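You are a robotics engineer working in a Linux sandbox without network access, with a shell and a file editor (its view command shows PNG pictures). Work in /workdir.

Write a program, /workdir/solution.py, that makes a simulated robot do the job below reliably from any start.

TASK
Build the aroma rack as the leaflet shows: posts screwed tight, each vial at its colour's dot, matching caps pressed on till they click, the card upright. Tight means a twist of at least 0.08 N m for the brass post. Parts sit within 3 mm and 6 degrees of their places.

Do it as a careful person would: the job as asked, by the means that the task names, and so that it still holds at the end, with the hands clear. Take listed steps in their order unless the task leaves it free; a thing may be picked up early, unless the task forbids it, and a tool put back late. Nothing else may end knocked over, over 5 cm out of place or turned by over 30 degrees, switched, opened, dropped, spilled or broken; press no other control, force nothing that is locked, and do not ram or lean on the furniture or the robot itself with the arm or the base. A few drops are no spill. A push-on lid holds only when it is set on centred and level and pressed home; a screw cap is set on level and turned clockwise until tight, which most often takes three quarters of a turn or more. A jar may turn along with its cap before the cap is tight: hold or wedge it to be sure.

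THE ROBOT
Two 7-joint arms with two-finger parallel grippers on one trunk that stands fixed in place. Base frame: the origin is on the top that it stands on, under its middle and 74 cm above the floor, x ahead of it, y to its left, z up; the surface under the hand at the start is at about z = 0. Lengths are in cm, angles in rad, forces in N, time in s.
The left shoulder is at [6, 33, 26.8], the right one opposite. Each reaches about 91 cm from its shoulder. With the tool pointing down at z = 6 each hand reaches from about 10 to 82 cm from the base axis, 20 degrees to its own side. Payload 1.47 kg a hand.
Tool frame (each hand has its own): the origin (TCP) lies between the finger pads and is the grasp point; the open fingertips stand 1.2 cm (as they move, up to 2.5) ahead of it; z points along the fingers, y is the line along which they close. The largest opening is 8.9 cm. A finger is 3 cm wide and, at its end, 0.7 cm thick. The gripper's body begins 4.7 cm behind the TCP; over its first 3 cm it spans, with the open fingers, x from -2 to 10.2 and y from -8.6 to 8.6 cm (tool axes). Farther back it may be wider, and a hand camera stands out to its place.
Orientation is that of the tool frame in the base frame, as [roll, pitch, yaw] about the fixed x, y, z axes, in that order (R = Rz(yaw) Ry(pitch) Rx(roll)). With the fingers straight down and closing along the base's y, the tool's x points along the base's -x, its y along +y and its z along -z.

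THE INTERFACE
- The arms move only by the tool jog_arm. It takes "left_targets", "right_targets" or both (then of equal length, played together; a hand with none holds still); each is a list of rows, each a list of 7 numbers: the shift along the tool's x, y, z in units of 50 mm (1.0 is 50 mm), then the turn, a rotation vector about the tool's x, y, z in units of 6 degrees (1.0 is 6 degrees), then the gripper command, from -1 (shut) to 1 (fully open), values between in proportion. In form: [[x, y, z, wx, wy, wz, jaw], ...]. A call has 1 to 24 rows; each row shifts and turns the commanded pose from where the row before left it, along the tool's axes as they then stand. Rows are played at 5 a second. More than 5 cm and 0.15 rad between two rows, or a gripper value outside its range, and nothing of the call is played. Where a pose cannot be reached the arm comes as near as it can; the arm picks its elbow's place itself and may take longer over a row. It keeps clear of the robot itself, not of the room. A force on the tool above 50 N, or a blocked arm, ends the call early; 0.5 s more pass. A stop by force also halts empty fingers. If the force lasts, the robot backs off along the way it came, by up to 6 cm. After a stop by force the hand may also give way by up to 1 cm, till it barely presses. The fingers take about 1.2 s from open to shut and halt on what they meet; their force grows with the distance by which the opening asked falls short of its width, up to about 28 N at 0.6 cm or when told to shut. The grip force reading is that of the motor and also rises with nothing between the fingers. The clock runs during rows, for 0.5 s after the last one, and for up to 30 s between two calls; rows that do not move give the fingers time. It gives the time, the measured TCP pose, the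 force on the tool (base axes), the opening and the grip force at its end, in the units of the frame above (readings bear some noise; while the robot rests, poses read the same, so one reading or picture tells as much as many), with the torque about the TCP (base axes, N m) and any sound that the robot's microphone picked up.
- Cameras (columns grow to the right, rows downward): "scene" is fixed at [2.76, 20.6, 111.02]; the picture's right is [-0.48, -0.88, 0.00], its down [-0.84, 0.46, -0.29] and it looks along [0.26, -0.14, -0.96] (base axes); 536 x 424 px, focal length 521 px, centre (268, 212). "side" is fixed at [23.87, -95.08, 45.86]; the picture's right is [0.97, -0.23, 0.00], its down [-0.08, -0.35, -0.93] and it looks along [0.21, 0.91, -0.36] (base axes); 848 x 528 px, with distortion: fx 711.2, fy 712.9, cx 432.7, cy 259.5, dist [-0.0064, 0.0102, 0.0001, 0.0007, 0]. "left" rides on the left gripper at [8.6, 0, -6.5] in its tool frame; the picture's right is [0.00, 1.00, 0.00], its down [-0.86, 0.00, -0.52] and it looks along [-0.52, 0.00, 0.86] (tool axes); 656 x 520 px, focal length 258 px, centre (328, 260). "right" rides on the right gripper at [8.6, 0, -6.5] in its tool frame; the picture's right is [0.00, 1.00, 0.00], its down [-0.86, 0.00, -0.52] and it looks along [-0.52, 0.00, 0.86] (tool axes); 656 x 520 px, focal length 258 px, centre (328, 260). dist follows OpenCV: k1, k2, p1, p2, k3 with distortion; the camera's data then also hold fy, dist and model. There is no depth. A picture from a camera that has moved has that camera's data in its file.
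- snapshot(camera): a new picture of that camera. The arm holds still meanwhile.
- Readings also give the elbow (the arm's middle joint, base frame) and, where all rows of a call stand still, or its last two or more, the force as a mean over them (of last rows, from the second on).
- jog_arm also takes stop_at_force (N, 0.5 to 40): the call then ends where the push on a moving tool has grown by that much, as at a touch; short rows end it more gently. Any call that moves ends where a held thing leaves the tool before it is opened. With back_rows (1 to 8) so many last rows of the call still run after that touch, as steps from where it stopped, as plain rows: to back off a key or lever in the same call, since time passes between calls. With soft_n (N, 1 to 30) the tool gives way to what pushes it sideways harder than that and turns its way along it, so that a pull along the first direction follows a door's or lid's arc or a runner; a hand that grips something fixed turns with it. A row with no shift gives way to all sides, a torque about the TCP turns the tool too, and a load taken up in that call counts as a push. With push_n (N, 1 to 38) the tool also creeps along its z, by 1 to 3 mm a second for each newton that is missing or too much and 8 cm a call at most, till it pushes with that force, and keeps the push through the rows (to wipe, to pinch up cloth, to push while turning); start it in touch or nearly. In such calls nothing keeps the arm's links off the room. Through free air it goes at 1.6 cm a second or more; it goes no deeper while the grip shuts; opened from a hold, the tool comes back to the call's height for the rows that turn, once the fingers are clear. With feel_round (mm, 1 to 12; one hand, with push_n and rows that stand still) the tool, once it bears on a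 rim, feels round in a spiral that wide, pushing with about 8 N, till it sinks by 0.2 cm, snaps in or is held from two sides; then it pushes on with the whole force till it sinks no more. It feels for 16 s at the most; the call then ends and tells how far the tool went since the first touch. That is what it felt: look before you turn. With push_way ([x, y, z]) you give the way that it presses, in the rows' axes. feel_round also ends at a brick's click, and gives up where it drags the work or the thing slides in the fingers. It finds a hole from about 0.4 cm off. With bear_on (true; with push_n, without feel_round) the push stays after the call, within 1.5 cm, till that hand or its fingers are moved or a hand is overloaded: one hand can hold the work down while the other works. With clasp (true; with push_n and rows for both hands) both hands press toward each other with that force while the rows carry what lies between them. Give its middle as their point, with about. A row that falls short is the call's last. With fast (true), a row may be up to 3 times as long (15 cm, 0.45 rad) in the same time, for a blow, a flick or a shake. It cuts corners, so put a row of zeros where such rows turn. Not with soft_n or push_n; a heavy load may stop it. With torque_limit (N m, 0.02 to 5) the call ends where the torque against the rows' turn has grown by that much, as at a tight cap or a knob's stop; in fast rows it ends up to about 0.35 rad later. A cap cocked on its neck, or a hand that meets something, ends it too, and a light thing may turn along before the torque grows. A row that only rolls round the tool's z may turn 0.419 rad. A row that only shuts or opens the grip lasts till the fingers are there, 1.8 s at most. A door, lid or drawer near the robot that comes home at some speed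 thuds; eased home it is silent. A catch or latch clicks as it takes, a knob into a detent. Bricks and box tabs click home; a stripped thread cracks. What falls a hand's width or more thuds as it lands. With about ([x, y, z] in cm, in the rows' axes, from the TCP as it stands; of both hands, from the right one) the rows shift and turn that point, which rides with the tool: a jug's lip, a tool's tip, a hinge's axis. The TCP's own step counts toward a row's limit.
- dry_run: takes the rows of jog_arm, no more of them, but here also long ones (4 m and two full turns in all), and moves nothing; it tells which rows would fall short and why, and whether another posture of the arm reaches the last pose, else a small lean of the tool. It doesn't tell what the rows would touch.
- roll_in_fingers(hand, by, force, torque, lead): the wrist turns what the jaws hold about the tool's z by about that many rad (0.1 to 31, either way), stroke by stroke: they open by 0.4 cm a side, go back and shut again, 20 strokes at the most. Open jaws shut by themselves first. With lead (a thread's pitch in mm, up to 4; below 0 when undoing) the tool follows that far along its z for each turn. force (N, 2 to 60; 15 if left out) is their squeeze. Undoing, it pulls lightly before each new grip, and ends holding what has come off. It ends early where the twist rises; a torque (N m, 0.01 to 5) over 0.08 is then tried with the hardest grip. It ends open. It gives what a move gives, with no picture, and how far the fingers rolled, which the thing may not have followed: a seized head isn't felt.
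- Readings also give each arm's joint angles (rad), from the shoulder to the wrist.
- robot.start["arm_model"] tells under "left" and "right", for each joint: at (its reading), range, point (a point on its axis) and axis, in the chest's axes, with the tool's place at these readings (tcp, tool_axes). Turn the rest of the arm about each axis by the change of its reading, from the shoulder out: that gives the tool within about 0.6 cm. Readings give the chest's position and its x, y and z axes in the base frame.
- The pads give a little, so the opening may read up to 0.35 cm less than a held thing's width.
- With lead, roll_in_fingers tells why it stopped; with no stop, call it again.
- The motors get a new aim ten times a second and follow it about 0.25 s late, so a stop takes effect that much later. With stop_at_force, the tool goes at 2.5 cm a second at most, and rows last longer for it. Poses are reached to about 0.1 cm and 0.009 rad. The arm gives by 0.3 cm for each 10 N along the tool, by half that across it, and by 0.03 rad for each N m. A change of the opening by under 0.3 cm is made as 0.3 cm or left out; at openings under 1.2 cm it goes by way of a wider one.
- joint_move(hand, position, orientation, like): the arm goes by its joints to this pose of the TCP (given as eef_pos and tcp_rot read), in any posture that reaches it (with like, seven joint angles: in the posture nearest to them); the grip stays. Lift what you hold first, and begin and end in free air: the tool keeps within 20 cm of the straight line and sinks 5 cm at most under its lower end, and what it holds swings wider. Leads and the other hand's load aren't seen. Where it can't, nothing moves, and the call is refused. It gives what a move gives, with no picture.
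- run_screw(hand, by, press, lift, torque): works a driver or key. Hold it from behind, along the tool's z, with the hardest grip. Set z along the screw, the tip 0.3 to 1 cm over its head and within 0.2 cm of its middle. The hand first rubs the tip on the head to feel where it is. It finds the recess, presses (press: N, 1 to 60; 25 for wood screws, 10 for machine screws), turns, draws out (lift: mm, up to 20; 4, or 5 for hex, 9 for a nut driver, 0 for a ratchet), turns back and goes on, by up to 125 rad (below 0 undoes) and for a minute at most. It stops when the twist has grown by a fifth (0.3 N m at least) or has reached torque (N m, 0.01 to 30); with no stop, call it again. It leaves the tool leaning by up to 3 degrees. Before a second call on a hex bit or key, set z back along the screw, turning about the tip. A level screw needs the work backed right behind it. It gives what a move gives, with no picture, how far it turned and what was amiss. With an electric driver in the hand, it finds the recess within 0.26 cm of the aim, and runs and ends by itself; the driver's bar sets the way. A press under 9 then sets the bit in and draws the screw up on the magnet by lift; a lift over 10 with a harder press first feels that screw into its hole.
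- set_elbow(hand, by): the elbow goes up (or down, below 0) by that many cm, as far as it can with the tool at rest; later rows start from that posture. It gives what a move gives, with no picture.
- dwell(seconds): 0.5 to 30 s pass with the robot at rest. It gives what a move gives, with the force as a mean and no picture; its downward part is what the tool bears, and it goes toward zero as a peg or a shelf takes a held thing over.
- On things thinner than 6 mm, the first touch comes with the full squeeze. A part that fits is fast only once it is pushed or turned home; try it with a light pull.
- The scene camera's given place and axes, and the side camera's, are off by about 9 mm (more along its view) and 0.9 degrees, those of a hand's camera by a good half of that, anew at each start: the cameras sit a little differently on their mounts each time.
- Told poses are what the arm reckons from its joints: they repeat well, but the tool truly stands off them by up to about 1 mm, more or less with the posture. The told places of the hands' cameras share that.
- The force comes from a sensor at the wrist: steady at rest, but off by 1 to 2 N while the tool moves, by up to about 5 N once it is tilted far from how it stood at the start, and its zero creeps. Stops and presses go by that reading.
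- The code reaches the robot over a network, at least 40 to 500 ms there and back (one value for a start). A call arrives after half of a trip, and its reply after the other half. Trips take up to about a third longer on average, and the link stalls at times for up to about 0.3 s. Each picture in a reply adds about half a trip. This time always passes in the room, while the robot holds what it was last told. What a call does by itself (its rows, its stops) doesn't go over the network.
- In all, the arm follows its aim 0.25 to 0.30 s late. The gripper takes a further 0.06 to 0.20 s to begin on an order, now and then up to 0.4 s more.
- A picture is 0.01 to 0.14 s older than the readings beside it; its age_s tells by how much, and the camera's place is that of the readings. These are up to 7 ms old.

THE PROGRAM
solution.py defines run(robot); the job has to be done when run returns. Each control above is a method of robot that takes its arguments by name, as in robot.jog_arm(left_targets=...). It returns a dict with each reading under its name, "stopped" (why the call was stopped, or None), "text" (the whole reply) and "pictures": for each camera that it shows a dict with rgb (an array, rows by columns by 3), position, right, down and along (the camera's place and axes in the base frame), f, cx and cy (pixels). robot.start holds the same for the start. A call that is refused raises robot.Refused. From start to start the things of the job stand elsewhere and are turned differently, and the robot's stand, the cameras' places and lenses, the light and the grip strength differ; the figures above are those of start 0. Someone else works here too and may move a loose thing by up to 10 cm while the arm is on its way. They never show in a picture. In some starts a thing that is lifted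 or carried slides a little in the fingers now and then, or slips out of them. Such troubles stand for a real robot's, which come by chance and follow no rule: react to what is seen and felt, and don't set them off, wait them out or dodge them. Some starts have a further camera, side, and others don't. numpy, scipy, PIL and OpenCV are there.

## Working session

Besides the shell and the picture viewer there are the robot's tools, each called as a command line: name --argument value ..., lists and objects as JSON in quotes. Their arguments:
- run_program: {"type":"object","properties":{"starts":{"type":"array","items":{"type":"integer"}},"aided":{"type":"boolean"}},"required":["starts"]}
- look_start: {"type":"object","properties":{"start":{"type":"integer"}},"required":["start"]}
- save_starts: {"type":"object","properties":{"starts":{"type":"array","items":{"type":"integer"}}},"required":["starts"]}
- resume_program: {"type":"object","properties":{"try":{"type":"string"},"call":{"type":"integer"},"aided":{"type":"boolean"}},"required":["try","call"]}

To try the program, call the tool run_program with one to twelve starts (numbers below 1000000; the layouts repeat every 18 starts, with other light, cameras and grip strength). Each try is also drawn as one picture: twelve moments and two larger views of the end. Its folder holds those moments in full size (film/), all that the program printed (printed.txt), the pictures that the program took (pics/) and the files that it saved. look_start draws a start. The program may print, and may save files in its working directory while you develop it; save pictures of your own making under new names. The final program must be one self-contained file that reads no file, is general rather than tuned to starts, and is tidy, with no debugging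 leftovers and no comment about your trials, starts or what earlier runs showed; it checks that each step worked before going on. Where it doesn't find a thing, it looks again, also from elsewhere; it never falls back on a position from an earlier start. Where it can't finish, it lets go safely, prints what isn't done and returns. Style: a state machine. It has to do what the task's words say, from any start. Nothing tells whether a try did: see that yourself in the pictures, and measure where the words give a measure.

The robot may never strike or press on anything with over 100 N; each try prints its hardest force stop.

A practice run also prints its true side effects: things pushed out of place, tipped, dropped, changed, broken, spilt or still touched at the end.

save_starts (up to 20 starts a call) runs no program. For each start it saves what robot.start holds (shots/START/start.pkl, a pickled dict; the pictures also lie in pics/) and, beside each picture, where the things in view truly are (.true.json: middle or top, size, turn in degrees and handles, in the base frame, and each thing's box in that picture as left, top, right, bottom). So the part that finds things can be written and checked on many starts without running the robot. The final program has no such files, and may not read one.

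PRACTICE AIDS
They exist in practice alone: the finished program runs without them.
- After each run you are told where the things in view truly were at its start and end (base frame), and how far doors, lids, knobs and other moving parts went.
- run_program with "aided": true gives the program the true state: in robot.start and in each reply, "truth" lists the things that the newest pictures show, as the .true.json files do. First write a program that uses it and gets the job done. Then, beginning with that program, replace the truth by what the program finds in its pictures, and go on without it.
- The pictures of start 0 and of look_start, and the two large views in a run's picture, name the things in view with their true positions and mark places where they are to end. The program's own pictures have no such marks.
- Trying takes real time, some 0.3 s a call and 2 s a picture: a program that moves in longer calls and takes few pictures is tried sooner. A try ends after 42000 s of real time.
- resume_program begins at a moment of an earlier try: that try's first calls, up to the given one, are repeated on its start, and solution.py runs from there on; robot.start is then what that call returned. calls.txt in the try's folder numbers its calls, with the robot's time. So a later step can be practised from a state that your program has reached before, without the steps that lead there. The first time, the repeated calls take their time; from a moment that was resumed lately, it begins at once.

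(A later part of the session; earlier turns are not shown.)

```bash
cd /workdir; sed -n 262,420p src/g_find.py
```

```text
def find_fallen_card(views, world, top):
    """Poses, as (score, pose), of a card that lies or leans; its y points up."""
    outline, hiders, found = OUTLINES["dotted card"], world.things([world.card]), []
    rows = [(score, frame, view) for view in views for score, frame in dot_rows(view, top)]
    for _, start, view in sorted(rows, key=lambda row: -row[0])[:4]:
        pivot, near = start @ pose(CARD_DOTS[2]), nearest_views(views, apply(start, CARD_DOTS[2]), 4) or [view]
        for pitch, roll in itertools.product(symmetric(0, 15, 35), symmetric(0, 20)):
            frame = pivot @ pose(rotation=turn(np.array([pitch, 0, roll]) * DEG)) @ pose(-CARD_DOTS[2])
            frame = fit(outline, frame, [view], doubt_of(1.0, 1.5, 0.15, 0.1), WIDE[2:], pose(pivot[:3, 3]), hiders)
            frame = fit(outline, frame, near, doubt_of(0.5, 0.5, 0.05, 0.03), NEAR, pose(pivot[:3, 3]), hiders)
            score, amount = support(outline, frame, near, hiders)
            found.append((score * min(1, amount / 0.35), frame))
    return [(score, laid_flat(frame, world)) for score, frame in found if score > 0.45]


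def laid_flat(frame, world):
    """The card's pose, with the fit's small errors taken out where it lies flat on something."""
    under = apply(frame, COVERS["card"][:, :3] - CARD[1] / 2 * EY)
    floor = world.floor(under).max()
    if np.abs(under[:, 2] - floor).max() > 0.25:
        return frame
    return pose((*frame[:2, 3], floor + CARD[1] / 2), align(frame[:3, 1], EZ) @ frame[:3, :3])


def pin_evidence(frame, views, hiders):
    """Above zero if a thin pin stands out where the post's pose puts it, below if none does."""
    axis, found = apply(frame, np.outer(np.linspace(POST_SHOULDER + 0.3, PIN_TOP + 0.1, 6), EZ)), []
    for view in views:
        across = unit(np.cross(frame[:3, 2], view.frame[:3, 3] - axis[0]))
        points = axis[:, None] + np.outer((-0.6, -0.25, 0, 0.25, 0.6), across)
        shown = view.shows(points.reshape(-1, 3), [*hiders, SHAPES["post"][0].moved(frame)]).reshape(-1, 5).all(1)
        lab = view.read(view.lab, view.project(points))[shown]
        found += list(np.linalg.norm(lab[:, 1:4, None] - lab[:, None, ::4], axis=-1).min(2).mean(1) / PIN_CONTRAST - 1)
    return sum(found) / (len(found) + 4)


def filling_evidence(frame, views, hiders):
    """Above zero if the speckled filling is where the vial's pose puts it, below if it is not."""
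    points, found = apply(frame, np.outer(FILLING, EZ)), []
    for view in views:
        speckles = view.read(view.likeness("speckled"), view.project(points)[None])[0]
        found += list(2 * speckles[view.shows(points, hiders)] - 1)
    return sum(found) / (len(found) + 4)


def hollow_evidence(frame, views, hiders):
    """Above zero if the cap's dark hollow and its plain top are where the pose puts them, below if not."""
    outward, found = np.array([level(angle) for angle in np.arange(20) * math.pi / 10]), []
    for view in views:
        sight = view.frame[:3, 3] - apply(frame, EZ * CAP_HEIGHT / 2)
        facing = unit(sight) @ frame[:3, 2]
        end = EZ * (CAP_HEIGHT - 0.07 if facing > 0 else 0.07)
        points = apply(frame, outward[:, None] * [[CAP_BORE + 0.12], [CAP_BORE - 0.2]] + end)
        shown = view.shows(points.reshape(-1, 3), hiders).reshape(-1, 2).all(1)
        if shown.sum() > 10 and abs(facing) > 0.3 and length(sight) < 32:
            rim, inside = view.read(view.lab, view.project(points))[shown, :, 0].T + 8
            found.append(-facing * np.clip(np.median(np.log(rim / inside)) / HOLLOW_SHADE - 1, -0.6, 1.5))
    return sum(found) / (len(found) + 0.2)


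END_EVIDENCE = {"post": pin_evidence, "vial": filling_evidence, "cap": hollow_evidence}


def end_for_end(part, frame):
    """The round part's pose with its ends swapped about the middle of its coloured stretch."""
    return frame @ pose(EZ * (CAP_HEIGHT if part.kind == "cap" else sum(PAINTED[part.kind][1:])), turn(EY * math.pi))


def merit(part, frame, views, hiders, outline=None, by_colour=False):
    """How well the views bear out that the part is at that pose, from 0 to 1.

    Glare or shade may hide a colour, so clear edges count without it, unless parts are told apart by colour.
    """
    score, amount = support(outline or OUTLINES[part.kind], frame, views, hiders)
    if part.kind in PAINTED:
        share = colour_share(part, frame, views, hiders)
        score *= min(1, max(0.7 if share is None else share / 0.4, 0 if by_colour else (score - 0.4) / 0.25))
    if part.kind == "cap":
        score *= np.clip(0.9 + 0.1 * frame[2, 2] + 2 * hollow_evidence(frame, views, hiders), 0.1, 1)
    return score * min(1, amount / 0.3)


def colour_spots(part, views, world, top, heights):
    """The places, each at one of the heights over the floor, where the views agree best on the part's colour."""
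    floor, layers = world.floor(top.points), []
    for height in heights:
        scores = top.colour_map(views, part.colour or "brass", floor + height)
        if part.colour == "black":
            scores = scores - cv2.GaussianBlur(scores, (0, 0), 2.5 / top.step)
        layers.append(cv2.GaussianBlur(scores, (0, 0), 0.7 / top.step) - 0.02 * (height - heights[0]))
    spots = top.peaks(np.max(layers, 0), 30, 1.0, 0.15)
    if not len(spots):
        return spots
    best = np.argmax([top.read(layer, spots[None])[0] for layer in layers], 0)
    return free_spots(spots, world, [part], np.array(heights)[best])


def free_spots(spots, world, parts, height):
    """The spots, raised to that height over the floor, that nothing else is known to take up."""
    spots = spots * (1, 1, 0) + np.multiply.outer(world.floor(spots) + height, EZ)
    solids = [solid for part in world.parts if part not in parts for solid in part.solids()]
    return spots[np.min([solid.distance(spots) for solid in solids + world.room() + world.frame], 0) > 0.3]


def find_standing(parts, views, world, top):
    """Poses at which round parts of one kind may stand; a cap may do so on its head."""
    kind, hiders = parts[0].kind, world.things(parts)
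    radius, low, high = PAINTED[kind]
    rings = top.rings(top.edge_field(views, world.floor(top.points) + high), radius)
    spots = list(free_spots(top.peaks(rings, 40, 1.0, 0.15), world, parts, high)[:3 + len(parts)])
    spots += [spot for part in parts for spot in colour_spots(part, views, world, top, [(low + high) / 2])[:3]]
    if kind == "vial":
        spots = list(free_spots(apply(world.board, [(*cup, 0) for cup in BOARD_CUPS]), world, parts, high)) + spots
    starts = [flat_pose(*spot[:2], float(world.floor(spot))) for spot in spots]
    frames = []
    for start in starts + [world.base.pose @ seat for part in parts for seat in world.free_seats(part)]:
        near = nearest_views(views, apply(start, high * EZ), 4)
        if near and all(length(frame[:3, 3] - start[:3, 3]) > 0.6 for frame in frames):
            frames.append(fit(OUTLINES[kind], start, near, doubt_of(0.6, 0.02, 0.01, 1e-3), NEAR, hiders=hiders))
    return frames + [end_for_end(parts[0], frame) for frame in frames if kind == "cap"]


def fallen_guesses(part, spot, views, world):
    """Poses about the spot, lying or leaning, that put the part's colours where the views show them."""
    radius, low, high = PAINTED[part.kind]
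    middle, colour = (low + high) / 2, part.colour or "brass"
    inside = [(x - middle, y) for x in np.linspace(low + 0.2, high - 0.2, 5) for y in (0.2 - radius, radius - 0.2)]
    around = [(x, 1.75 * y) for x, y in inside] + [(low - middle - 0.7, y) for y in (-0.5, 0, 0.5)]
    pin = [(high - middle + x, 0) for x in (0.4, 0.9) if part.kind == "post"]
    probes = [(colour, 1.0, inside + pin), (colour, -0.6, around)]
    if part.kind == "vial":
        probes.append(("speckled", 0.6, [(x - middle, y) for x in FILLING for y in (-0.5, 0.5)]))
    axes = np.array([level(yaw * DEG) * math.cos(lean * DEG) + EZ * math.sin(lean * DEG)
                     for lean in (0, 15, -15, 30, -30, 48, -48) for yaw in range(0, 360, 12)])
    centres = spot + np.mgrid[-1.2:1.3:0.3, -1.2:1.3:0.3, -0.5:0.6:0.5].reshape(3, -1).T
    ends = centres[:, None, None] + np.array([[-middle], [high - middle]]) * axes[:, None]
    hover = (ends[..., 2] - world.floor(ends)).min(-1) - radius * np.hypot(axes[:, 0], axes[:, 1])
    scores = np.minimum(hover + 0.45, 0) - 0.03 * np.abs(hover) - 0.08 * np.abs(axes[:, 2])
    for view in views:
        across = unit(np.cross(axes, view.frame[:3, 3] - spot))
        for name, weight, places in probes:
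            offsets = view.project(spot + np.array(places) @ np.stack([axes, across], 1)) - view.project(spot)
            values = view.read(view.likeness(name), view.project(centres)[:, None] + offsets.reshape(-1, 2))
            scores += weight / len(views) * values.reshape(*scores.shape, -1).mean(-1)
    best, chosen, alike = scores.max(0), [], 0.82 if part.kind == "cap" else 0.95
    for index in np.argsort(-best):
        if best[index] > best.max() - 0.15 and all(abs(axes[index] @ axes[other]) < alike for other in chosen):
            chosen.append(index)
    return [axis_pose(centres[scores[:, index].argmax()] - middle * axes[index], axes[index]) for index in chosen[:12]]


def rested(part, frame, world):
    """The pose in which a round part that lies about there comes to rest on table, board and base."""
    stations = np.linspace(0, HEIGHTS[part.kind], 29)
    radii = np.max([np.where(stations <= 2 * solid.half[2] + 0.15, solid.half[0], 0) for solid in SHAPES[part.kind]], 0)
    stations -= HEIGHTS[part.kind] / 2
    middle, along = middle_of(part, frame), level(heading(frame[:3, 2]))
    leans = np.arange(-36, 36.1, 0.5) * DEG
    floors = world.floor(middle + np.outer(stations, along))
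```

```bash
cd /workdir; cat src/k_fit.py src/z_job.py
```

```text
# ---------------------------------------------------------------------------------------------
# Fitting parts to the rack
# ---------------------------------------------------------------------------------------------

# How far above its seat a part first meets the rack, and how far above it may come to rest.
ENTRY = {"post": STUD_HEIGHT, "rail": POST_LENGTH - POST_SHOULDER, "vial": POCKET_DEPTH + POST_SHOULDER + RAIL[2],
         "cap": 1.3, "card": HOLDER[2]}
HOME = {"post": 0.62, "rail": 0.25, "vial": 0.3, "cap": 0.45, "card": 0.3}
ON_POINT, UPRIGHT = 0.96, 1.4 * DEG
TIGHT, THREAD, PRESSES = 0.12, 1.0, (24, 33, 40)


class Fitter:
    """Lowers a held part into its seat on the rack and fastens it there."""

    def __init__(self, hands):
        self.hands, self.body, self.eyes, self.world = hands, hands.body, hands.eyes, hands.world

    def sight(self, seat, view):
        """Where the view shows the seat to be; a cap's seat goes with its vial, which has some play."""
        world, eyes, part = self.world, self.eyes, self.hands.part
        least = 0.3 if part is world.rail else 0.12
        if eyes.in_view(world.base, [view]) > least and not eyes.confirm(world.base, [view], SURE / 2):
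            raise Lost(world.base, "is not at its place")
        frame = world.base.pose @ seat
        if part.kind == "cap":
            score, vial = eyes.refit(world.vials[COLOURS.index(part.colour)], [view])
            aside = (apply(vial, STOPPER[1] * EZ) - frame[:3, 3]) * (1, 1, 0)
            note("vial top", score, aside, part=world.vials[COLOURS.index(part.colour)], frame=vial)
            frame = shifted(frame, aside) if score > SURE and length(aside) < 0.35 else frame
        return self.hands.matched(frame, self.hands.carry.place.frame)

    def peer(self):
        """A view of the base past the held rail, which hides it from straight above."""
        hand, across = self.hands.hand, self.world.base.pose[:3, 1]
        self.body.move(hand, shifted(self.body.aim[hand], math.copysign(8.0, across[0]) * across), stop_at_force=TOUCH)
        return self.hands.check_load()

    def insert(self, seat):
        """Lowers the held part into the seat, having looked where that is from afar and from close by."""
        hands, kind = self.hands, self.hands.part.kind
        view = hands.bring(hands.carry.place)
        frame = self.sight(seat, self.peer() if kind == "rail" else view)
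        over = ENTRY[kind] + (2.0 if kind == "cap" else 0.9)
        if kind == "card":
            hands.gauge(self.world.base.pose @ shifted(seat, -2.0 * EY))
            self.body.go(hands.hand, shifted(self.body.aim[hands.hand], over * EZ), speed=4)
        self.body.go(hands.hand, shifted(hands.tool_for(frame), over * EZ), stop_at_force=TOUCH)
        frame = self.sight(seat, hands.check_load())
        if kind == "post":
            hands.lower(frame, ENTRY[kind], ON_POINT)
            if self.coax(frame):
                return
            self.body.go(hands.hand, shifted(self.body.aim[hands.hand], 0.9 * EZ), speed=3, stop_at_force=TOUCH)
            frame = self.sight(seat, hands.check_load())
        hands.lower(frame, ENTRY[kind], HOME[kind])

    def coax(self, frame):
        """Works a post that has caught on the point of its stud down onto it; tells whether it went."""
        body, hands, hand = self.body, self.hands, self.hands.hand
        rolls = [0.08] * 5 + [-0.08] * 10 + [0.08] * 5
        wiggle = [body.row(hand, np.eye(4), flat_pose(0, 0, 0, roll)) for roll in rolls], dict(push_n=7, soft_n=2)
        spiral = body.still_rows(hand, 4), dict(push_n=9, feel_round=2)
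        for rows, options in (wiggle, spiral, wiggle, spiral):
            if hands.height_over(frame) < HOME["post"]:
                break
            body.call("jog_arm", **{hand + "_targets": rows}, **options)
            body.take_aim(hand)
            hands.feel_load()
            note("coax", list(options), hands.height_over(frame), body.force(hand), sound(body))
        return hands.height_over(frame) < HOME["post"]

    def screw(self, seat):
        """Turns the post down its stud; tells whether it came to bear the torque."""
        body, hand = self.body, self.hands.hand
        wrist, tight = body.posture(hand)[6], False
        self.world.place(self.hands.part, self.world.base.pose @ seat)
        body.load[hand] = None
        for _ in range(4):
            reply = body.call("roll_in_fingers", hand=hand, by=20.0, force=15, torque=TIGHT, lead=THREAD)
            note("roll", sound(body), self.body.tool(hand)[:3, 3] - body.aim[hand][:3, 3])
            tight = "torque" in (reply["stopped"] or "")
            if tight:
                break
        body.take_aim(hand)
        self.hands.release(self.world.base.pose @ seat)
        back = (wrist - body.posture(hand)[6]) * body.planner.arms[hand].wrist_sense
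        body.go(hand, *[body.aim[hand] @ flat_pose(0, 0, 0, back * step / 4) for step in (1, 2, 3, 4)])
        return tight

    def press(self, seat):
        """Lets go of the cap on its vial and presses it with the shut fingertips; tells whether it clicked."""
        body, hands, hand = self.body, self.hands, self.hands.hand
        cap = hands.held_pose() if hands.is_holding else hands.part.pose
        hands.release(cap)
        top = pose(apply(cap, (CAP_HEIGHT + reach_of_tips(0.0)) * EZ), body.aim[hand][:3, :3])
        body.go(hand, shifted(body.aim[hand], (CAP_HEIGHT + 0.6) * EZ), speed=4, settle=0)
        body.set_jaw(hand, 0.0)
        body.go(hand, shifted(top, 0.5 * EZ), speed=4)
        for force in PRESSES:
            if self.has_clicked():
                break
            body.move(hand, shifted(top, -1.8 * EZ), speed=1.0, stop_at_force=force)
            note("press", force, body.tool(hand)[:3, 3] - top[:3, 3], body.force(hand), sound(body))
        return self.has_clicked()

    def has_clicked(self):
        return any(word in sound for sound in self.body.heard for word in ("snap", "click"))

    def steady(self, seat):
        """Lets go of the card in its slot and rights it between the barely open fingers while it leans."""
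        body, hands, hand = self.body, self.hands, self.hands.hand
        frame = hands.matched(self.world.base.pose @ seat, hands.carry.place.frame)
        if not hands.is_holding:
            body.go(hand, frame @ hands.carry.grip.tool, speed=2, stop_at_force=TOUCH)
        hands.release(frame)
        for attempt in range(9):
            body.rest()
            lean = self.lean(seat, [self.eyes.snap(hand)])
            if abs(lean) < UPRIGHT:
                return
            if attempt:
                body.go(hand, shifted(body.aim[hand], math.copysign(0.06, lean) * frame[:3, 1]), speed=1)
            body.set_jaw(hand, CARD[1] + 0.06)
            note("guided", body.opening(hand))
            body.rest(1.0)
            body.set_jaw(hand, hands.carry.grip.opening)

    def lean(self, seat, views):
        """By what angle about its lower edge the card leans in the slot."""
        card, frame = self.world.card, self.world.base.pose @ seat
        hiders, doubt = self.world.things([card]), np.array([0.15, 0.03, 0.02, 0.05, 0.003, 0.01])
        fits = [fit(OUTLINES["card"], frame @ pose(rotation=turn(EX * angle * DEG)), views, doubt, NEAR, frame, hiders)
                for angle in symmetric(0, 2.5, 5)]
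        best = max(fits, key=lambda found: merit(card, found, views, hiders))
        note("lean", turn_vector(frame[:3, :3].T @ best[:3, :3])[0] / DEG, merit(card, best, views, hiders), part=card, frame=best)
        return turn_vector(frame[:3, :3].T @ best[:3, :3])[0]

    def measure(self, part, seat, views):
        """Fits a part that should be in its seat, free to stand higher: how well that holds, and its pose."""
        frame, hiders = self.world.base.pose @ seat, self.world.things([part])
        outline, doubt = OUTLINES[part.kind], doubt_of(0.03, 0.2, 0.004, 0.003)
        fits = [fit(outline, shifted(frame, rise * EZ), views, doubt, hiders=hiders) for rise in (0.0, 0.5, 1.0)]
        merits = [merit(part, found, views, hiders) - 0.08 * (found[2, 3] - frame[2, 3]) for found in fits]
        return max(merits), fits[int(np.argmax(merits))]


# ---------------------------------------------------------------------------------------------
# The job as a state machine
# ---------------------------------------------------------------------------------------------

TRIES_PER_PART, RECOVERIES = 16, 30


class Job:
    """Each state is a method that gives the next one; a trouble in any of them leads to recover."""

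    def __init__(self, robot):
        self.world = World()
        self.body = Body(robot, Planner(robot.start, self.world))
        self.eyes = Eyes(self.body)
        self.hands = Hands(self.body, self.eyes)
        self.fitter = Fitter(self.hands)
        self.part = self.seat = self.carry = self.trouble = self.failed = None
        self.tries, self.hemmed_in = Counter(), []

    def run(self):
        state = self.survey
        while state is not None:
            try:
                state = state()
            except Trouble as trouble:
                note("TROUBLE", state.__name__, trouble)
                self.trouble, self.failed = trouble, state
                state = self.stop if isinstance(trouble, Hopeless) else self.recover

    def survey(self):
        """Finds the board and the base, calibrates the cameras on the base, then finds all parts."""
        world, eyes = self.world, self.eyes
        world.board, views = None, eyes.survey("right")
        world.board = guess = find_board(views) if views else None
        views += eyes.survey("left")
        world.board = find_board(views) if views else None
        if world.board is None:
            raise Trouble("the work board is not to be seen")
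        if guess is None or gap(guess, world.board)[0] > 3:
            views += eyes.survey("left")
        world.place(world.base, find_base(views, world, TopView()))
        if world.base.pose is None:
            raise Trouble("the base is not to be seen")
        eyes.calibrate(views)
        world.board = fit(OUTLINES["board"], world.board, views, doubt_of(0.5, 1e-3, 1e-4, 0.01), WIDE)
        world.dots = dot_colours(world.base.pose, views)
        if world.dots is None:
            raise Trouble("the dots on the base cannot be read")
        for parts in ([world.rail], [world.card], world.vials, world.caps, world.posts):
            eyes.detect(parts, views, fallen=parts is world.posts)
        return self.choose

    def choose(self):
        """Goes on with the first part in the leaflet's order that is not in its place.

        A post across the board's edge would roll away at the least nudge, so it is made safe first.
        """
        world = self.world
        todo = [part for part in world.parts if not part.done]
        unsure = [part for part in world.parts if part.seat is None and (part.pose is None or part.doubted)]
        if not todo and not unsure:
            return self.inspect
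        perched = [part for part in todo if part not in unsure + self.hemmed_in and world.is_perched(part)]
        alike = perched or [part for part in todo if part.kind == todo[0].kind]
        self.part = unsure[0] if unsure else min(alike, key=self.hemmed_in.count)
        self.tries[self.part] += 1
        if self.tries[self.part] > TRIES_PER_PART:
            raise Hopeless(f"the {self.part.name} could not be fitted")
        return self.locate if unsure else self.plan

    def locate(self):
        part = self.part
        if part.pose is None or not self.eyes.study(part):
            self.eyes.seek(part)
        part.doubted = False
        return self.choose

    def plan(self):
        part, grips = self.part, self.hands.grips
        if is_fallen(part) and not self.eyes.study(part):
            return self.choose
        if part is self.world.base:
            self.seat, self.carry = None, grips.base_carry()
            if self.carry is None:
                part.done = True
                return self.choose
        elif self.world.seat_under(part) is not None:
            self.seat = self.world.seat_under(part)
            self.carry = grips.carry(part, [(0.0, part.pose)], SEAT_GRIPS[part.kind])
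            if self.carry is None:
                raise Hopeless(f"the {part.name} cannot be reached in its seat")
            return self.revisit
        else:
            self.seat, self.carry = grips.next_carry(part, self.world.free_seats(part))
            if self.carry is None:
                self.hemmed_in.append(part)
                return self.push if self.hemmed_in.count(part) > 1 else self.choose
        note("PLAN", part.name, "seat" if self.seat is not None else self.carry.place.frame[:3, 2:].T, self.carry.hand,
             self.carry.cost, self.carry.grip.cost, self.carry.pick.cost, self.carry.pick.rise)
        return self.take

    def push(self):
        """Slides a part that the fingers cannot get around into the open."""
        self.carry = self.hands.grips.push(self.part)
        if self.carry is None:
            raise Hopeless(f"the {self.part.name} cannot be gripped")
        note("PUSH", self.part.name, self.carry.hand, self.carry.cost, (self.carry.place.frame - self.part.pose)[:3, 3])
        self.hands.push(self.part, self.carry)
        return self.choose

    def take(self):
        self.hands.approach(self.part, self.carry)
        self.hands.lift()
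        return self.set_down if self.seat is None else self.insert

    def revisit(self):
        """Goes back to a part that stands in its seat but is not yet as it should be."""
        note("REVISIT", self.part.name)
        self.hands.approach(self.part, self.carry)
        return self.fastening()

    def fastening(self):
        states = {"post": self.screw, "cap": self.press, "card": self.steady}
        return self.let_go if self.hands.is_by_edges else states.get(self.part.kind, self.let_go)

    def set_down(self):
        self.hands.set_down(self.carry.place, self.carry.place.frame)
        self.part.done = self.part is self.world.base
        return self.choose

    def insert(self):
        self.fitter.insert(self.seat)
        return self.fastening()

    def screw(self):
        if not self.fitter.screw(self.seat):
            raise Lost(self.part, "does not get tight")
        return self.verify

    def press(self):
        if not self.fitter.press(self.seat):
            raise Lost(self.part, "does not click")
        return self.verify

    def steady(self):
        self.fitter.steady(self.seat)
        return self.verify

    def let_go(self):
        self.hands.release(self.world.base.pose @ self.seat)
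        return self.verify

    def verify(self):
        """Looks whether the part has stayed in its seat, now that the fingers are off it."""
        part, hand = self.part, self.hands.hand
        self.body.back_off(hand)
        views = [self.eyes.snap(hand)]
        seated = self.fitter.sight(self.seat, views[0])
        score, frame = self.fitter.measure(part, self.seat, views)
        note("verify", score, frame[:3, 3] - seated[:3, 3], part=part, frame=frame)
        if score < SURE / 2:
            raise Lost(part, "has not stayed in its seat")
        if part.kind == "card" and self.tries[part] < 12 and abs(self.fitter.lean(self.seat, views)) > 2 * UPRIGHT:
            raise Lost(part, "leans in its slot")
        part.seat, part.done = self.seat, True
        self.world.set_base(self.world.base.pose)
        return self.choose

    def recover(self):
        """Gets the hand out of the way, with a held part put back where it came from."""
        if self.world.dots is None:
            self.tries["survey"] += 1
            return self.survey if self.tries["survey"] < 3 else self.stop
        if isinstance(self.trouble, Lost):
            self.trouble.part.doubted = True
        if self.failed in (self.take, self.revisit, self.push):
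            self.hands.grips.shun(self.part, self.carry, self.carry.pick)
        elif self.failed in (self.set_down, self.insert) and self.hands.is_holding:
            self.hands.grips.shun(self.part, self.carry, self.carry.place)
            self.world.base.doubted |= self.failed == self.insert
        self.tries["recover"] += 1
        if self.tries["recover"] > RECOVERIES:
            return self.stop
        if self.hands.is_holding:
            return self.put_aside if self.failed == self.put_back else self.put_back
        self.hands.withdraw()
        return self.choose

    def put_back(self):
        self.hands.put_back()
        return self.choose

    def put_aside(self):
        self.hands.put_aside()
        self.hands.withdraw()
        return self.choose

    def inspect(self):
        """Looks the finished rack over from both sides."""
        world, views, loose = self.world, [], []
        for x in (-10, 6):
            views += self.eyes.look_at(apply(world.base.pose, (x, 0, 9)), views, world.parts, distances=(19, 24))
        if not views or not self.eyes.confirm(world.base, views, SURE / 2):
            raise Lost(world.base, "is not at its place")
        for part in [world.rail, *world.caps, world.card]:
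            score, frame = self.fitter.measure(part, part.seat, views)
            note("inspect", part.name, self.eyes.in_view(part, views), score, frame[:3, 3] - part.pose[:3, 3], part=part, frame=frame)
            if score < SURE / 2 and self.eyes.in_view(part, views) > 0.45:
                loose.append(part)
        for part in loose:
            part.seat, part.done, part.doubted = None, False, True
        if loose:
            raise Lost(loose[0], "is no longer in its seat")
        return self.stop

    def stop(self):
        """Lets go of what is held, takes the hands clear and tells what is not done."""
        hands = self.hands
        steps = [lambda: hands.is_holding and hands.put_back(), lambda: hands.is_holding and hands.put_aside(),
                 hands.withdraw, lambda: self.body.park("left"), lambda: self.body.park("right")]
        for step in steps:
            try:
                step()
            except Trouble as trouble:
                print(f"While stopping: {trouble}.")
        missing = [part.name for part in self.world.parts if not part.done]
        print(f"Not done ({self.trouble}): {', '.join(missing)}." if missing else "The aroma rack is built.")


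def run(robot):
    Job(robot).run()
```

```bash
cd /workdir; cat src/j_hands.py; cat dev/p11.py; cat dev/mkres.py; cat dev/build.sh
```

```text
# ---------------------------------------------------------------------------------------------
# Taking and setting down
# ---------------------------------------------------------------------------------------------

TOUCH = 5.0
# How far a held part may have moved: as the fingers shut, while they hold it, and once it has slid.
# The axes are those of the finger pads, with z downward.
SHUT_DOUBT = np.array([0.03, 0.03, 0.003, 0.003, 0.003, 0.003])
HELD_DOUBT = np.array([0.003, 0.003, 0.05, 0.001, 0.003, 0.001])
SLID_DOUBT = np.array([0.02, 0.003, 0.15, 0.001, 0.02, 0.001])
SLIDES = [(slide, 0) for slide in (0.35, 0.8, 1.3, 1.9)]
SWINGS = [(0.2, swing * DEG) for swing in symmetric(2, 5, 9, 14, 20)]
# The offsets at which a part that has caught on a rim is lowered again, along and across the pads.
FEELERS = 0.1 * np.array([(0, 0), (1, 0), (-1, 0), (0, 1), (0, -1), (2, 0), (-2, 0), (0, 2), (0, -2)])
HOLDER_DEPTHS = {"post": RING_HEIGHT, "vial": CUP_HEIGHT, "card": CARD_STAND[2]}


class Hands:
    """Takes a part, carries it and sets it down, looking and feeling at each step."""

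    def __init__(self, body, eyes):
        self.body, self.eyes, self.world = body, eyes, eyes.world
        self.grips = GripPlanner(body.planner)
        self.part = self.carry = self.hand = self.origin = self.width = self.score = None

    @property
    def is_holding(self):
        return self.hand is not None and self.body.load[self.hand] is not None

    @property
    def is_by_edges(self):
        return self.part.kind == "card" and self.carry.grip.width == CARD[0]

    def matched(self, frame, like):
        """The part's pose, turned about its own symmetry to be nearest to the other pose."""
        if self.part.kind in PAINTED:
            return pose(frame[:3, 3], align(like[:3, 2], frame[:3, 2]) @ like[:3, :3])
        return min(frame @ symmetries(self.part.kind), key=lambda option: gap(option, like)[1])

    def tool_for(self, frame):
        return frame @ inverse(self.body.load[self.hand][1])

    def held_pose(self):
        return self.body.tool(self.hand) @ self.body.load[self.hand][1]

    def height_over(self, frame):
        return self.held_pose()[2, 3] - frame[2, 3]

    def approach(self, part, carry):
        """Brings the open fingers down around the part, having looked again where it is."""
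        body, eyes, hand, grip, way = self.body, self.eyes, carry.hand, carry.grip, carry.pick
        self.part, self.carry, self.hand = part, carry, hand
        cramped = body.planner.arm_gap(hand, way.posture[None], OPEN)[0] < 0
        body.reach(hand, shifted(way.tool, way.rise * EZ), way.posture, grip.opening if cramped else OPEN)
        views = [eyes.snap(hand)]
        eyes.review(views, [part])
        if not eyes.confirm(part, views, SURE / 2 if part.kind in PAINTED else SURE):
            raise Lost(part, "is not at its place")
        tool = self.matched(part.pose, way.frame) @ grip.tool
        if self.grips.squeeze(part, tool[None], grip, 0.04)[0] == np.inf:
            raise Trouble(f"the {part.name} needs another grip")
        body.jaw[hand] = grip.opening
        body.go(hand, shifted(tool, way.rise * EZ), speed=6, settle=5)
        body.retreat[hand] = body.aim[hand]
        if not body.move(hand, tool, stop_at_force=TOUCH):
            note("touched", body.tool(hand)[:3, 3] - tool[:3, 3], sound(body))
            if not body.reading["stopped"] or gap(body.tool(hand), tool)[0] > 0.25:
                raise Lost(part, "could not be reached")
            body.go(hand, shifted(body.aim[hand], 0.08 * EZ))
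        close = [eyes.snap(hand)]
        if eyes.in_view(part, close) > 0.25:
            if eyes.refit(part, close)[0] < SURE / 3 or not eyes.confirm(part, views + close, SURE / 2):
                raise Lost(part, "has left its place")
        self.origin = self.matched(part.pose, way.frame)
        aside = (self.origin @ grip.tool - body.tool(hand))[:3, 3] * (1, 1, 0)
        if length(aside) > 0.05:
            body.go(hand, shifted(body.aim[hand], aside), stop_at_force=TOUCH)
        if self.is_by_edges:
            body.move(hand, shifted(body.aim[hand], -0.15 * EZ), speed=1, stop_at_force=TOUCH)
        body.heard = []

    def lift(self):
        """Shuts the fingers on the part and raises it clear of the things around."""
        body, part, hand, grip = self.body, self.part, self.hand, self.carry.grip
        self.width = body.set_jaw(hand, 0.0)
        note("grip", self.width, body.reading[hand + "_grip_force"], body.force(hand))
        if not -min(0.45, grip.width / 2) < self.width - grip.width < 0.25:
            raise Lost(part, "is not between the fingers")
        body.load[hand], self.score = (part, inverse(body.tool(hand)) @ self.origin), 0.0
        self.check_load(SHUT_DOUBT)
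        body.go(hand, shifted(body.aim[hand], 2.5 * EZ), speed=4, settle=0)
        body.back_off(hand)
        self.check_load()

    def feel_load(self):
        if self.body.opening(self.hand) < self.width - min(0.4, self.width / 2):
            self.part.last, self.part.pose = middle_of(self.part, self.held_pose()), None
            self.body.load[self.hand] = None
            raise Lost(self.part, "has slipped out of the fingers")

    def check_load(self, doubt=HELD_DOUBT):
        """Makes sure that the part is still held, and finds how it sits in the fingers; gives the view."""
        self.feel_load()
        part, in_hand = self.body.load[self.hand]
        view, hiders = self.eyes.snap(self.hand), self.world.things([part])
        across = view.tool[:3, 1]
        along = unit(np.cross(EZ, across))
        pinch = pose(apply(view.tool, 1.5 * EZ), np.column_stack([along, across, np.cross(along, across)]))

        def fitted(slide, swing, leeway):
            start = pinch @ pose(slide * EZ, turn(swing * EY)) @ inverse(pinch) @ view.tool @ in_hand
            frame = fit(OUTLINES[part.kind], start, [view], leeway, NEAR, pinch, hiders)
            return merit(part, frame, [view], hiders), frame

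        score, frame = fitted(0, 0, doubt)
        if score < min(0.55, self.score - 0.1) and part.kind != "card":
            slides = SLIDES if part.kind in PAINTED else SLIDES + SWINGS
            best = max((fitted(*slide, SLID_DOUBT) for slide in slides), key=lambda option: option[0])
            score, frame = best if best[0] > score + 0.18 else (score, frame)
        found = inverse(view.tool) @ frame
        note("in hand", score, found[:3, 3] - in_hand[:3, 3],
             turn_vector(found[:3, :3] @ in_hand[:3, :3].T) / DEG, self.body.opening(self.hand), part=part, frame=frame)
        self.body.load[self.hand], part.pose, self.score = (part, found), frame, score
        return view

    def bring(self, way):
        """Carries the part to the top of the way down and gives a view from there."""
        body, hand = self.body, self.hand
        body.reach(hand, shifted(way.tool, way.rise * EZ), way.posture)
        body.rest()
        body.retreat[hand] = body.aim[hand]
        return self.check_load()

    def lower(self, frame, entry, home):
        """Lowers the part from over a rim that is entry above the pose until it bears less than home above it."""
        body, hand = self.body, self.hand
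        across = unit(body.tool(hand)[:3, 1] * (1, 1, 0))
        for x, y in FEELERS if entry else FEELERS[:1]:
            goal = shifted(self.tool_for(frame), x * np.cross(EZ, across) + y * across)
            if body.move(hand, shifted(goal, (entry + 0.5) * EZ), speed=3, stop_at_force=TOUCH):
                body.move(hand, shifted(goal, -0.6 * EZ), speed=1.5, stop_at_force=TOUCH)
            self.feel_load()
            note("lowered", (x, y), body.tool(hand)[:3, 3] - goal[:3, 3], body.force(hand), sound(body))
            if self.height_over(frame) > home:
                self.check_load()
            if self.height_over(frame) < home:
                return
            body.go(hand, shifted(body.aim[hand], max(0.3, entry + 0.6 - self.height_over(frame)) * EZ), speed=3)
        raise Trouble(f"the {self.part.name} does not go down to its place")

    def gauge(self, frame):
        """Feels how far down the part hangs by setting it on flat ground, where it has the given pose."""
        body, hand = self.body, self.hand
        above = shifted(self.tool_for(frame), self.height_over(frame) * EZ)
        if body.move(hand, above, shifted(self.tool_for(frame), -1.0 * EZ), stop_at_force=TOUCH):
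            self.feel_load()
            raise Trouble(f"the {self.part.name} does not touch down")
        note("gauged", self.height_over(frame), sound(body))
        body.load[hand] = self.part, inverse(body.tool(hand)) @ shifted(self.held_pose(), -self.height_over(frame) * EZ)

    def release(self, frame):
        self.body.set_jaw(self.hand, self.carry.grip.opening)
        self.body.load[self.hand] = None
        self.body.take_aim(self.hand)
        self.world.place(self.part, frame)

    def set_down(self, way, frame, entry=0.0):
        """Carries the held part to a free place, lowers it until it bears and lets go."""
        hand, part = self.hand, self.part
        self.eyes.review([self.bring(way)], [part])
        self.lower(frame, entry, 0.8)
        self.release(frame)
        self.body.back_off(hand)
        if not self.eyes.confirm(part, [self.eyes.snap(hand)]):
            raise Lost(part, "did not stay where it was set")

    def put_back(self):
        """Sets the held part down where it was taken from."""
        self.feel_load()
        entry = 0.0 if is_lying(self.origin) else HOLDER_DEPTHS.get(self.part.kind, 0.0)
        self.set_down(self.carry.pick, self.origin, entry)

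    def put_aside(self):
        """Lowers the held part where the hand is until it bears on something, and lets go."""
        body, hand = self.body, self.hand
        if body.retreat[hand] is None:
            body.retreat[hand] = body.aim[hand]
        body.move(hand, shifted(body.aim[hand], -self.held_pose()[2, 3] * EZ), stop_at_force=TOUCH)
        self.release(self.held_pose())
        self.part.doubted = True

    def push(self, part, stroke):
        """Slides the part along with the shut fingertips; it has to be looked at afresh afterward."""
        body, hand, way = self.body, stroke.hand, stroke.pick
        self.part, self.carry, self.hand = part, stroke, hand
        body.reach(hand, shifted(way.tool, way.rise * EZ), way.posture, 0.0)
        if not self.eyes.confirm(part, [self.eyes.snap(hand)], SURE / 2) or gap(part.pose, way.frame)[0] > 0.6:
            raise Lost(part, "is not at its place")
        body.retreat[hand] = body.aim[hand]
        if not body.move(hand, way.tool, stop_at_force=TOUCH):
            raise Lost(part, "could not be reached")
        body.move(hand, stroke.place.tool, speed=2, stop_at_force=TOUCH)
        share = gap(body.tool(hand), way.tool)[0] / gap(stroke.place.tool, way.tool)[0]
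        note("pushed", share, sound(body))
        part.pose, part.doubted = between(way.frame, stroke.place.frame, share), True
        body.go(hand, between(body.aim[hand], way.tool, 0.1), speed=4)
        body.back_off(hand)

    def withdraw(self):
        """Opens an empty hand that is down among the things and lifts it clear."""
        if self.hand is not None and self.body.retreat[self.hand] is not None:
            self.body.set_jaw(self.hand, self.carry.grip.opening)
            self.body.back_off(self.hand)

def restore(robot):
    r = robot.dwell(seconds=0.5)
    st = min(EMB['states'], key=lambda s: sum(length(s['q'][h] - r[h + '_joint angles']) for h in HANDS))
    start = dict(r); start.update(EMB['start']); start['pictures'] = {h: robot.snapshot(camera=h)['pictures'][h] for h in HANDS}
    spy = Spy(robot); spy.start = start
    job = Job(spy); TRUTH['eyes'] = job.eyes; w = job.world
    job.eyes.mounts.update(st['mounts']); job.eyes.tool_from_camera = st['tfc']; w.board = st['board']
    for p in w.parts:
        p.pose, p.seat = st['poses'][p.name], st['seats'][p.name]; p.done = p is not w.card
    w.dots = [v.colour for v in sorted(w.vials, key=lambda v: v.seat[0, 3])]
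    for h in HANDS: job.body.jaw[h] = job.body.opening(h)
    return job

def run(robot):
    job = restore(robot)
    w, body, hands, eyes, part = job.world, job.body, job.hands, job.eyes, job.world.card
    rng = np.random.default_rng(SEED + int(abs(w.board[0, 3]) * 1000))
    seat, carry = hands.grips.next_carry(part, w.free_seats(part))
    hands.approach(part, carry); hand = carry.hand
    body.set_jaw(hand, 0.0)
    if MODE == 'lift':
        h = rng.uniform(2.0, 5.0); mode = f'lift {h:.1f}'
        body.go(hand, shifted(body.aim[hand], h * EZ + (*rng.normal(0, 0.2, 2), 0)), speed=5)
        body.jaw[hand] = 1.5
        body.move(hand, shifted(body.aim[hand], 3.5 * EZ), speed=8, settle=3)
    else:
        body.back_off(hand)
        way = (carry.place.tool - body.aim[hand])[:3, 3] * (1, 1, 0); share = rng.uniform(0.2, 0.8)
        up = max(0, carry.place.tool[2, 3] + carry.place.rise - body.aim[hand][2, 3]) * share + rng.uniform(1, 4); mode = f'move {share:.1f} z {body.aim[hand][2, 3] + up:.0f}'
        turned = pose(body.aim[hand][:3, 3] + up * EZ + way * share, turn(EZ * rng.uniform(-0.8, 0.8)) @ body.aim[hand][:3, :3])
        body.move(hand, shifted(body.aim[hand], up * EZ), turned)
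        body.jaw[hand] = 1.5
        body.move(hand, shifted(body.aim[hand], 5 * unit(way) + 2 * EZ), speed=12, settle=2)
    part.last, part.pose = apply(body.tool(hand), (0, 0, 0)), None
    body.rest(2.0)
    note('DROP', mode, part.last, [t for t in robot.snapshot(camera='scene').get('truth', []) if 'card' in t['name']])
    job.survey = job.choose
    job.run(); note('END')
# mkres.py TAIL RUN... : builds solution.py with the states before the card step embedded
from ds import *
import base64,re,subprocess,zlib
start=pickle.load(open('/workdir/data/3.world','rb'))[1]; emb={'start':{k:start[k] for k in ('arm_model','chest position')},'states':[]}
for run in sys.argv[2:]:
    m=re.search(r'\[(\d+) (\d+)s p(\d+)\] PLAN card',open(f'/workdir/runs/{run}/log.txt').read()); n,t,p=map(int,m.groups())
    S=states(run); st=S[p]; tfc={s['hand']:s['tfc'] for s in S.values()}
    seats=dict(st['seats']); seats['black cap']=seats['black cap'] if seats['black cap'] is not None else None
    nxt=S[p+1]
    emb['states'].append(dict(t=t,mounts=st['mounts'],tfc=tfc,board=nxt['board'],poses=nxt['poses'],seats=nxt['seats'],q=st['q']))
    print(run,n)
open('/workdir/dev/_tail.py','w').write("\nimport base64,zlib\nEMB=pickle.loads(zlib.decompress(base64.b64decode(%r)))\n"%base64.b64encode(zlib.compress(pickle.dumps(emb)))+open(sys.argv[1]).read())
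subprocess.run(['/workdir/dev/build.sh','dev/_tail.py'])
#!/bin/bash
# build.sh dev | final | file
cd /workdir; cat src/[a-z]_*.py dev/note.py > dev/lib.py
if [ "$1" = final ]; then python dev/strip.py; elif [ "$1" = dev ]; then cat dev/lib.py dev/tail.py > solution.py; else cat dev/lib.py $1 > solution.py; fi
python -c "import ast;ast.parse(open('solution.py').read())"
```

```bash
cd /workdir/dev; cat ed.py; cat t56.py; cat t57.py; grep -n "def symmetries" -A8 ../src/*.py; grep -n "def gap" -A4 ../src/*.py; grep -n "^def fit" -A45 ../src/f_see.py
```

```text
def sub(p,a,b,n=1):
    p='/workdir/src/'+p+'.py'; s=open(p).read(); assert a in s,(p,a); open(p,'w').write(s.replace(a,b,n))
def cut(p,a,z,b):
    """replace from a up to (not including) z"""
    p='/workdir/src/'+p+'.py'; s=open(p).read(); i=s.index(a); j=s.index(z,i+1) if z else len(s); open(p,'w').write(s[:i]+b+s[j:])
from ds import *
import re,glob
for d in sorted(glob.glob('/workdir/runs/042_*')+glob.glob('/workdir/runs/030_*')):
    run=d.split('/')[-1]; S=states(run); log=open(d+'/log.txt').read()
    p=int(re.search(r'p(\d+)\] PLAN card',log).group(1)); out=[]
    for ks in ([p+1],[p+1,p+2]):
        s=S[ks[-1]]; w,pl=world_at(s); V=[view_of(S[k]) for k in ks]; H=w.things([w.card]); slot=w.card_slots()[0]
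        sc,f=fit_card_in_slot(slot,V,H); w.card.pose=f; e=terr(w.card,s['truth'])
        out.append(f"{sc:.2f} {e[0]} lean {tilt(f)/DEG:.1f} foot {(inverse(slot)@f)[:2,3]}")
    print(run,' | '.join(out),flush=True)
from ds import *
import re,glob
res={}
for d in sorted(glob.glob('/workdir/runs/042_*')+glob.glob('/workdir/runs/030_*')+glob.glob('/workdir/runs/029_*')):
    run=d.split('/')[-1]; S=states(run); log=open(d+'/log.txt').read()
    for m in re.finditer(r'p(\d+)\] lean (\S+) (\S+) .* tilt (\d+)',log):
        s=S[int(m.group(1))]; w,pl=world_at(s); V=[view_of(s)]; H=w.things([w.card]); slot=w.card_slots()[1]; row=[]
        for across in (0.03,0.06,0.1):
            doubt=np.array([0.15, across, 0.02, 0.05, 0.003, 0.015]); found=[]
            for angle in symmetric(0,2.5,5):
                f=fit(OUTLINES["card"], slot @ pose(rotation=turn(EX * angle * DEG)), V, doubt, NEAR, slot, H)
                found.append((merit(w.card,f,V,H),f))
            sc,f=max(found,key=lambda e:e[0]); l=turn_vector(slot[:3,:3].T@f[:3,:3])[0]/DEG
            res.setdefault(across,[]).append(abs(l)-int(m.group(4))); row.append(round(l,1))
        if max(abs(abs(x)-int(m.group(4))) for x in row)>1.2: print(run,m.groups(),row)
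for a,r in res.items(): print(a,len(r),np.sqrt(np.mean(np.square(r))),np.abs(r).max())
../src/i_grip.py:86:def symmetries(kind, angles=range(0, 360, 15)):
../src/i_grip.py-87-    angles = angles if kind in PAINTED else (0, 180) if kind == "rail" else (0,)
../src/i_grip.py-88-    return np.array([flat_pose(0, 0, 0, angle * DEG) for angle in angles])
../src/i_grip.py-89-
../src/i_grip.py-90-
../src/i_grip.py-91-def spun_level(frame):
../src/i_grip.py-92-    """The pose of a round part that lies, turned about its axis so that its y is level."""
../src/i_grip.py-93-    across = unit(np.cross(EZ, frame[:3, 2]))
../src/i_grip.py-94-    return pose(frame[:3, 3], np.column_stack([np.cross(across, frame[:3, 2]), across, frame[:3, 2]]))
../src/a_head.py:123:def gap(a, b):
../src/a_head.py-124-    """Distance and angle between two poses."""
../src/a_head.py-125-    return length(a[:3, 3] - b[:3, 3]), length(turn_vector(a[:3, :3].T @ b[:3, :3]))
../src/a_head.py-126-
../src/a_head.py-127-
201:def fit(outline, frame, views, doubt, reaches=NEAR, pivot=None, hiders=(), calibrate=None):
202-    """Moves an outline onto the edges in the views; gives its pose.
203-
204-    doubt says how far the pose may be off along and about the axes of the pivot.  With calibrate,
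205-    the doubt of the cameras' mounts, these are corrected as well.
206-    """
207-    pivot = pose(frame[:3, 3]) if pivot is None else pivot
208-    mounts = views[0].mounts
209-    hands = sorted({view.hand for view in views}) if calibrate is not None else []
210-    prior = np.concatenate([doubt] + [calibrate] * len(hands)) ** -2.0
211-    total = np.concatenate([np.zeros(6)] + [[*mounts[h][:3, 3], *turn_vector(mounts[h][:3, :3])] for h in hands])
212-    in_pivot = inverse(pivot) @ frame
213-    for distance in reaches:
214-        normal, pull = np.diag(prior), -prior * total
215-        for view in views:
216-            points, tangents = outline.seen(frame, view, hiders)
217-            if len(points) < 4:
218-                continue
219-            camera = view.frame
220-            local = apply(inverse(camera), points)
221-            reach = float(np.clip(distance * view.focus / local[:, 2].mean(), 1.5, 20))
222-            across, offsets, strength = view.edges(points, tangents, reach)
223-            slope = np.column_stack([across, -(across * local[:, :2]).sum(1) / local[:, 2]])
224-            slope *= view.focus / local[:, 2:]
225-            turned = slope @ camera[:3, :3].T @ pivot[:3, :3]
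226-            rows = np.zeros((len(points), len(prior)))
227-            rows[:, :6] = np.hstack([turned, np.cross(apply(inverse(pivot), points) - total[:3], turned)])
228-            if hands:
229-                first = 6 + 6 * hands.index(view.hand)
230-                rows[:, first:first + 6] = -np.hstack([slope, np.cross(local, slope)])
231-            weights = strength / (1 + (2 * offsets / reach) ** 2) / (0.6 * reach) ** 2
232-            normal += rows.T @ (weights[:, None] * rows)
233-            pull += rows.T @ (weights * offsets)
234-        total = total + np.linalg.solve(normal, pull)
235-        frame = pivot @ twist(total[:6]) @ in_pivot
236-        for index, hand in enumerate(hands, 1):
237-            mounts[hand] = twist(total[6 * index:6 * index + 6])
238-    return frame
239-
240-
241-def support(outline, frame, views, hiders=()):
242-    """How well edges bear out the outline, from 0 to 1, and in how many whole views' worth."""
243-    found, count = 0.0, 0
244-    for view in views:
245-        points, tangents = outline.seen(frame, view, hiders)
246-        if len(points) >= 4:
```

```bash
cd /workdir; for r in runs/029_* runs/030_* runs/042_*; do echo -n "$(basename $r): "; awk '/PLAN card/{f=1} f&&/lowered/{n++; l=l" "$0} END{print n}' $r/log.txt; done; cat dev/tro.sh
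```

```text
029_start378: 1
029_start379: 1
029_start380: 1
029_start383: 4
029_start384: 1
029_start386: 1
029_start388: 1
029_start390: 1
029_start391: 1
029_start392: 5
030_start396: 1
030_start397: 6
030_start399: 1
030_start400: 2
030_start403: 1
030_start405: 1
030_start407: 4
030_start409: 1
030_start411: 2
030_start413: 1
042_start416: 1
042_start418: 9
042_start420: 35
042_start422: 1
042_start424: 1
042_start426: 1
042_start428: 2
042_start430: 1
#!/bin/bash
for d in /workdir/runs/$1*; do echo "== $(basename $d)"; grep -aE "TROUBLE|doubt|visit|touched|REVISIT|PUSH|detect|guided|lowered \(\([^0]|lowered.*0\.[12]\)" $d/log.txt | grep -v "has slipped" | sed -e 's/np.float64//g; s/; the commanded.*//; s/was stopped: stopped[^:]*:/:/; s/  */ /g' | cut -c1-130 | head -${2:-14}; done
```

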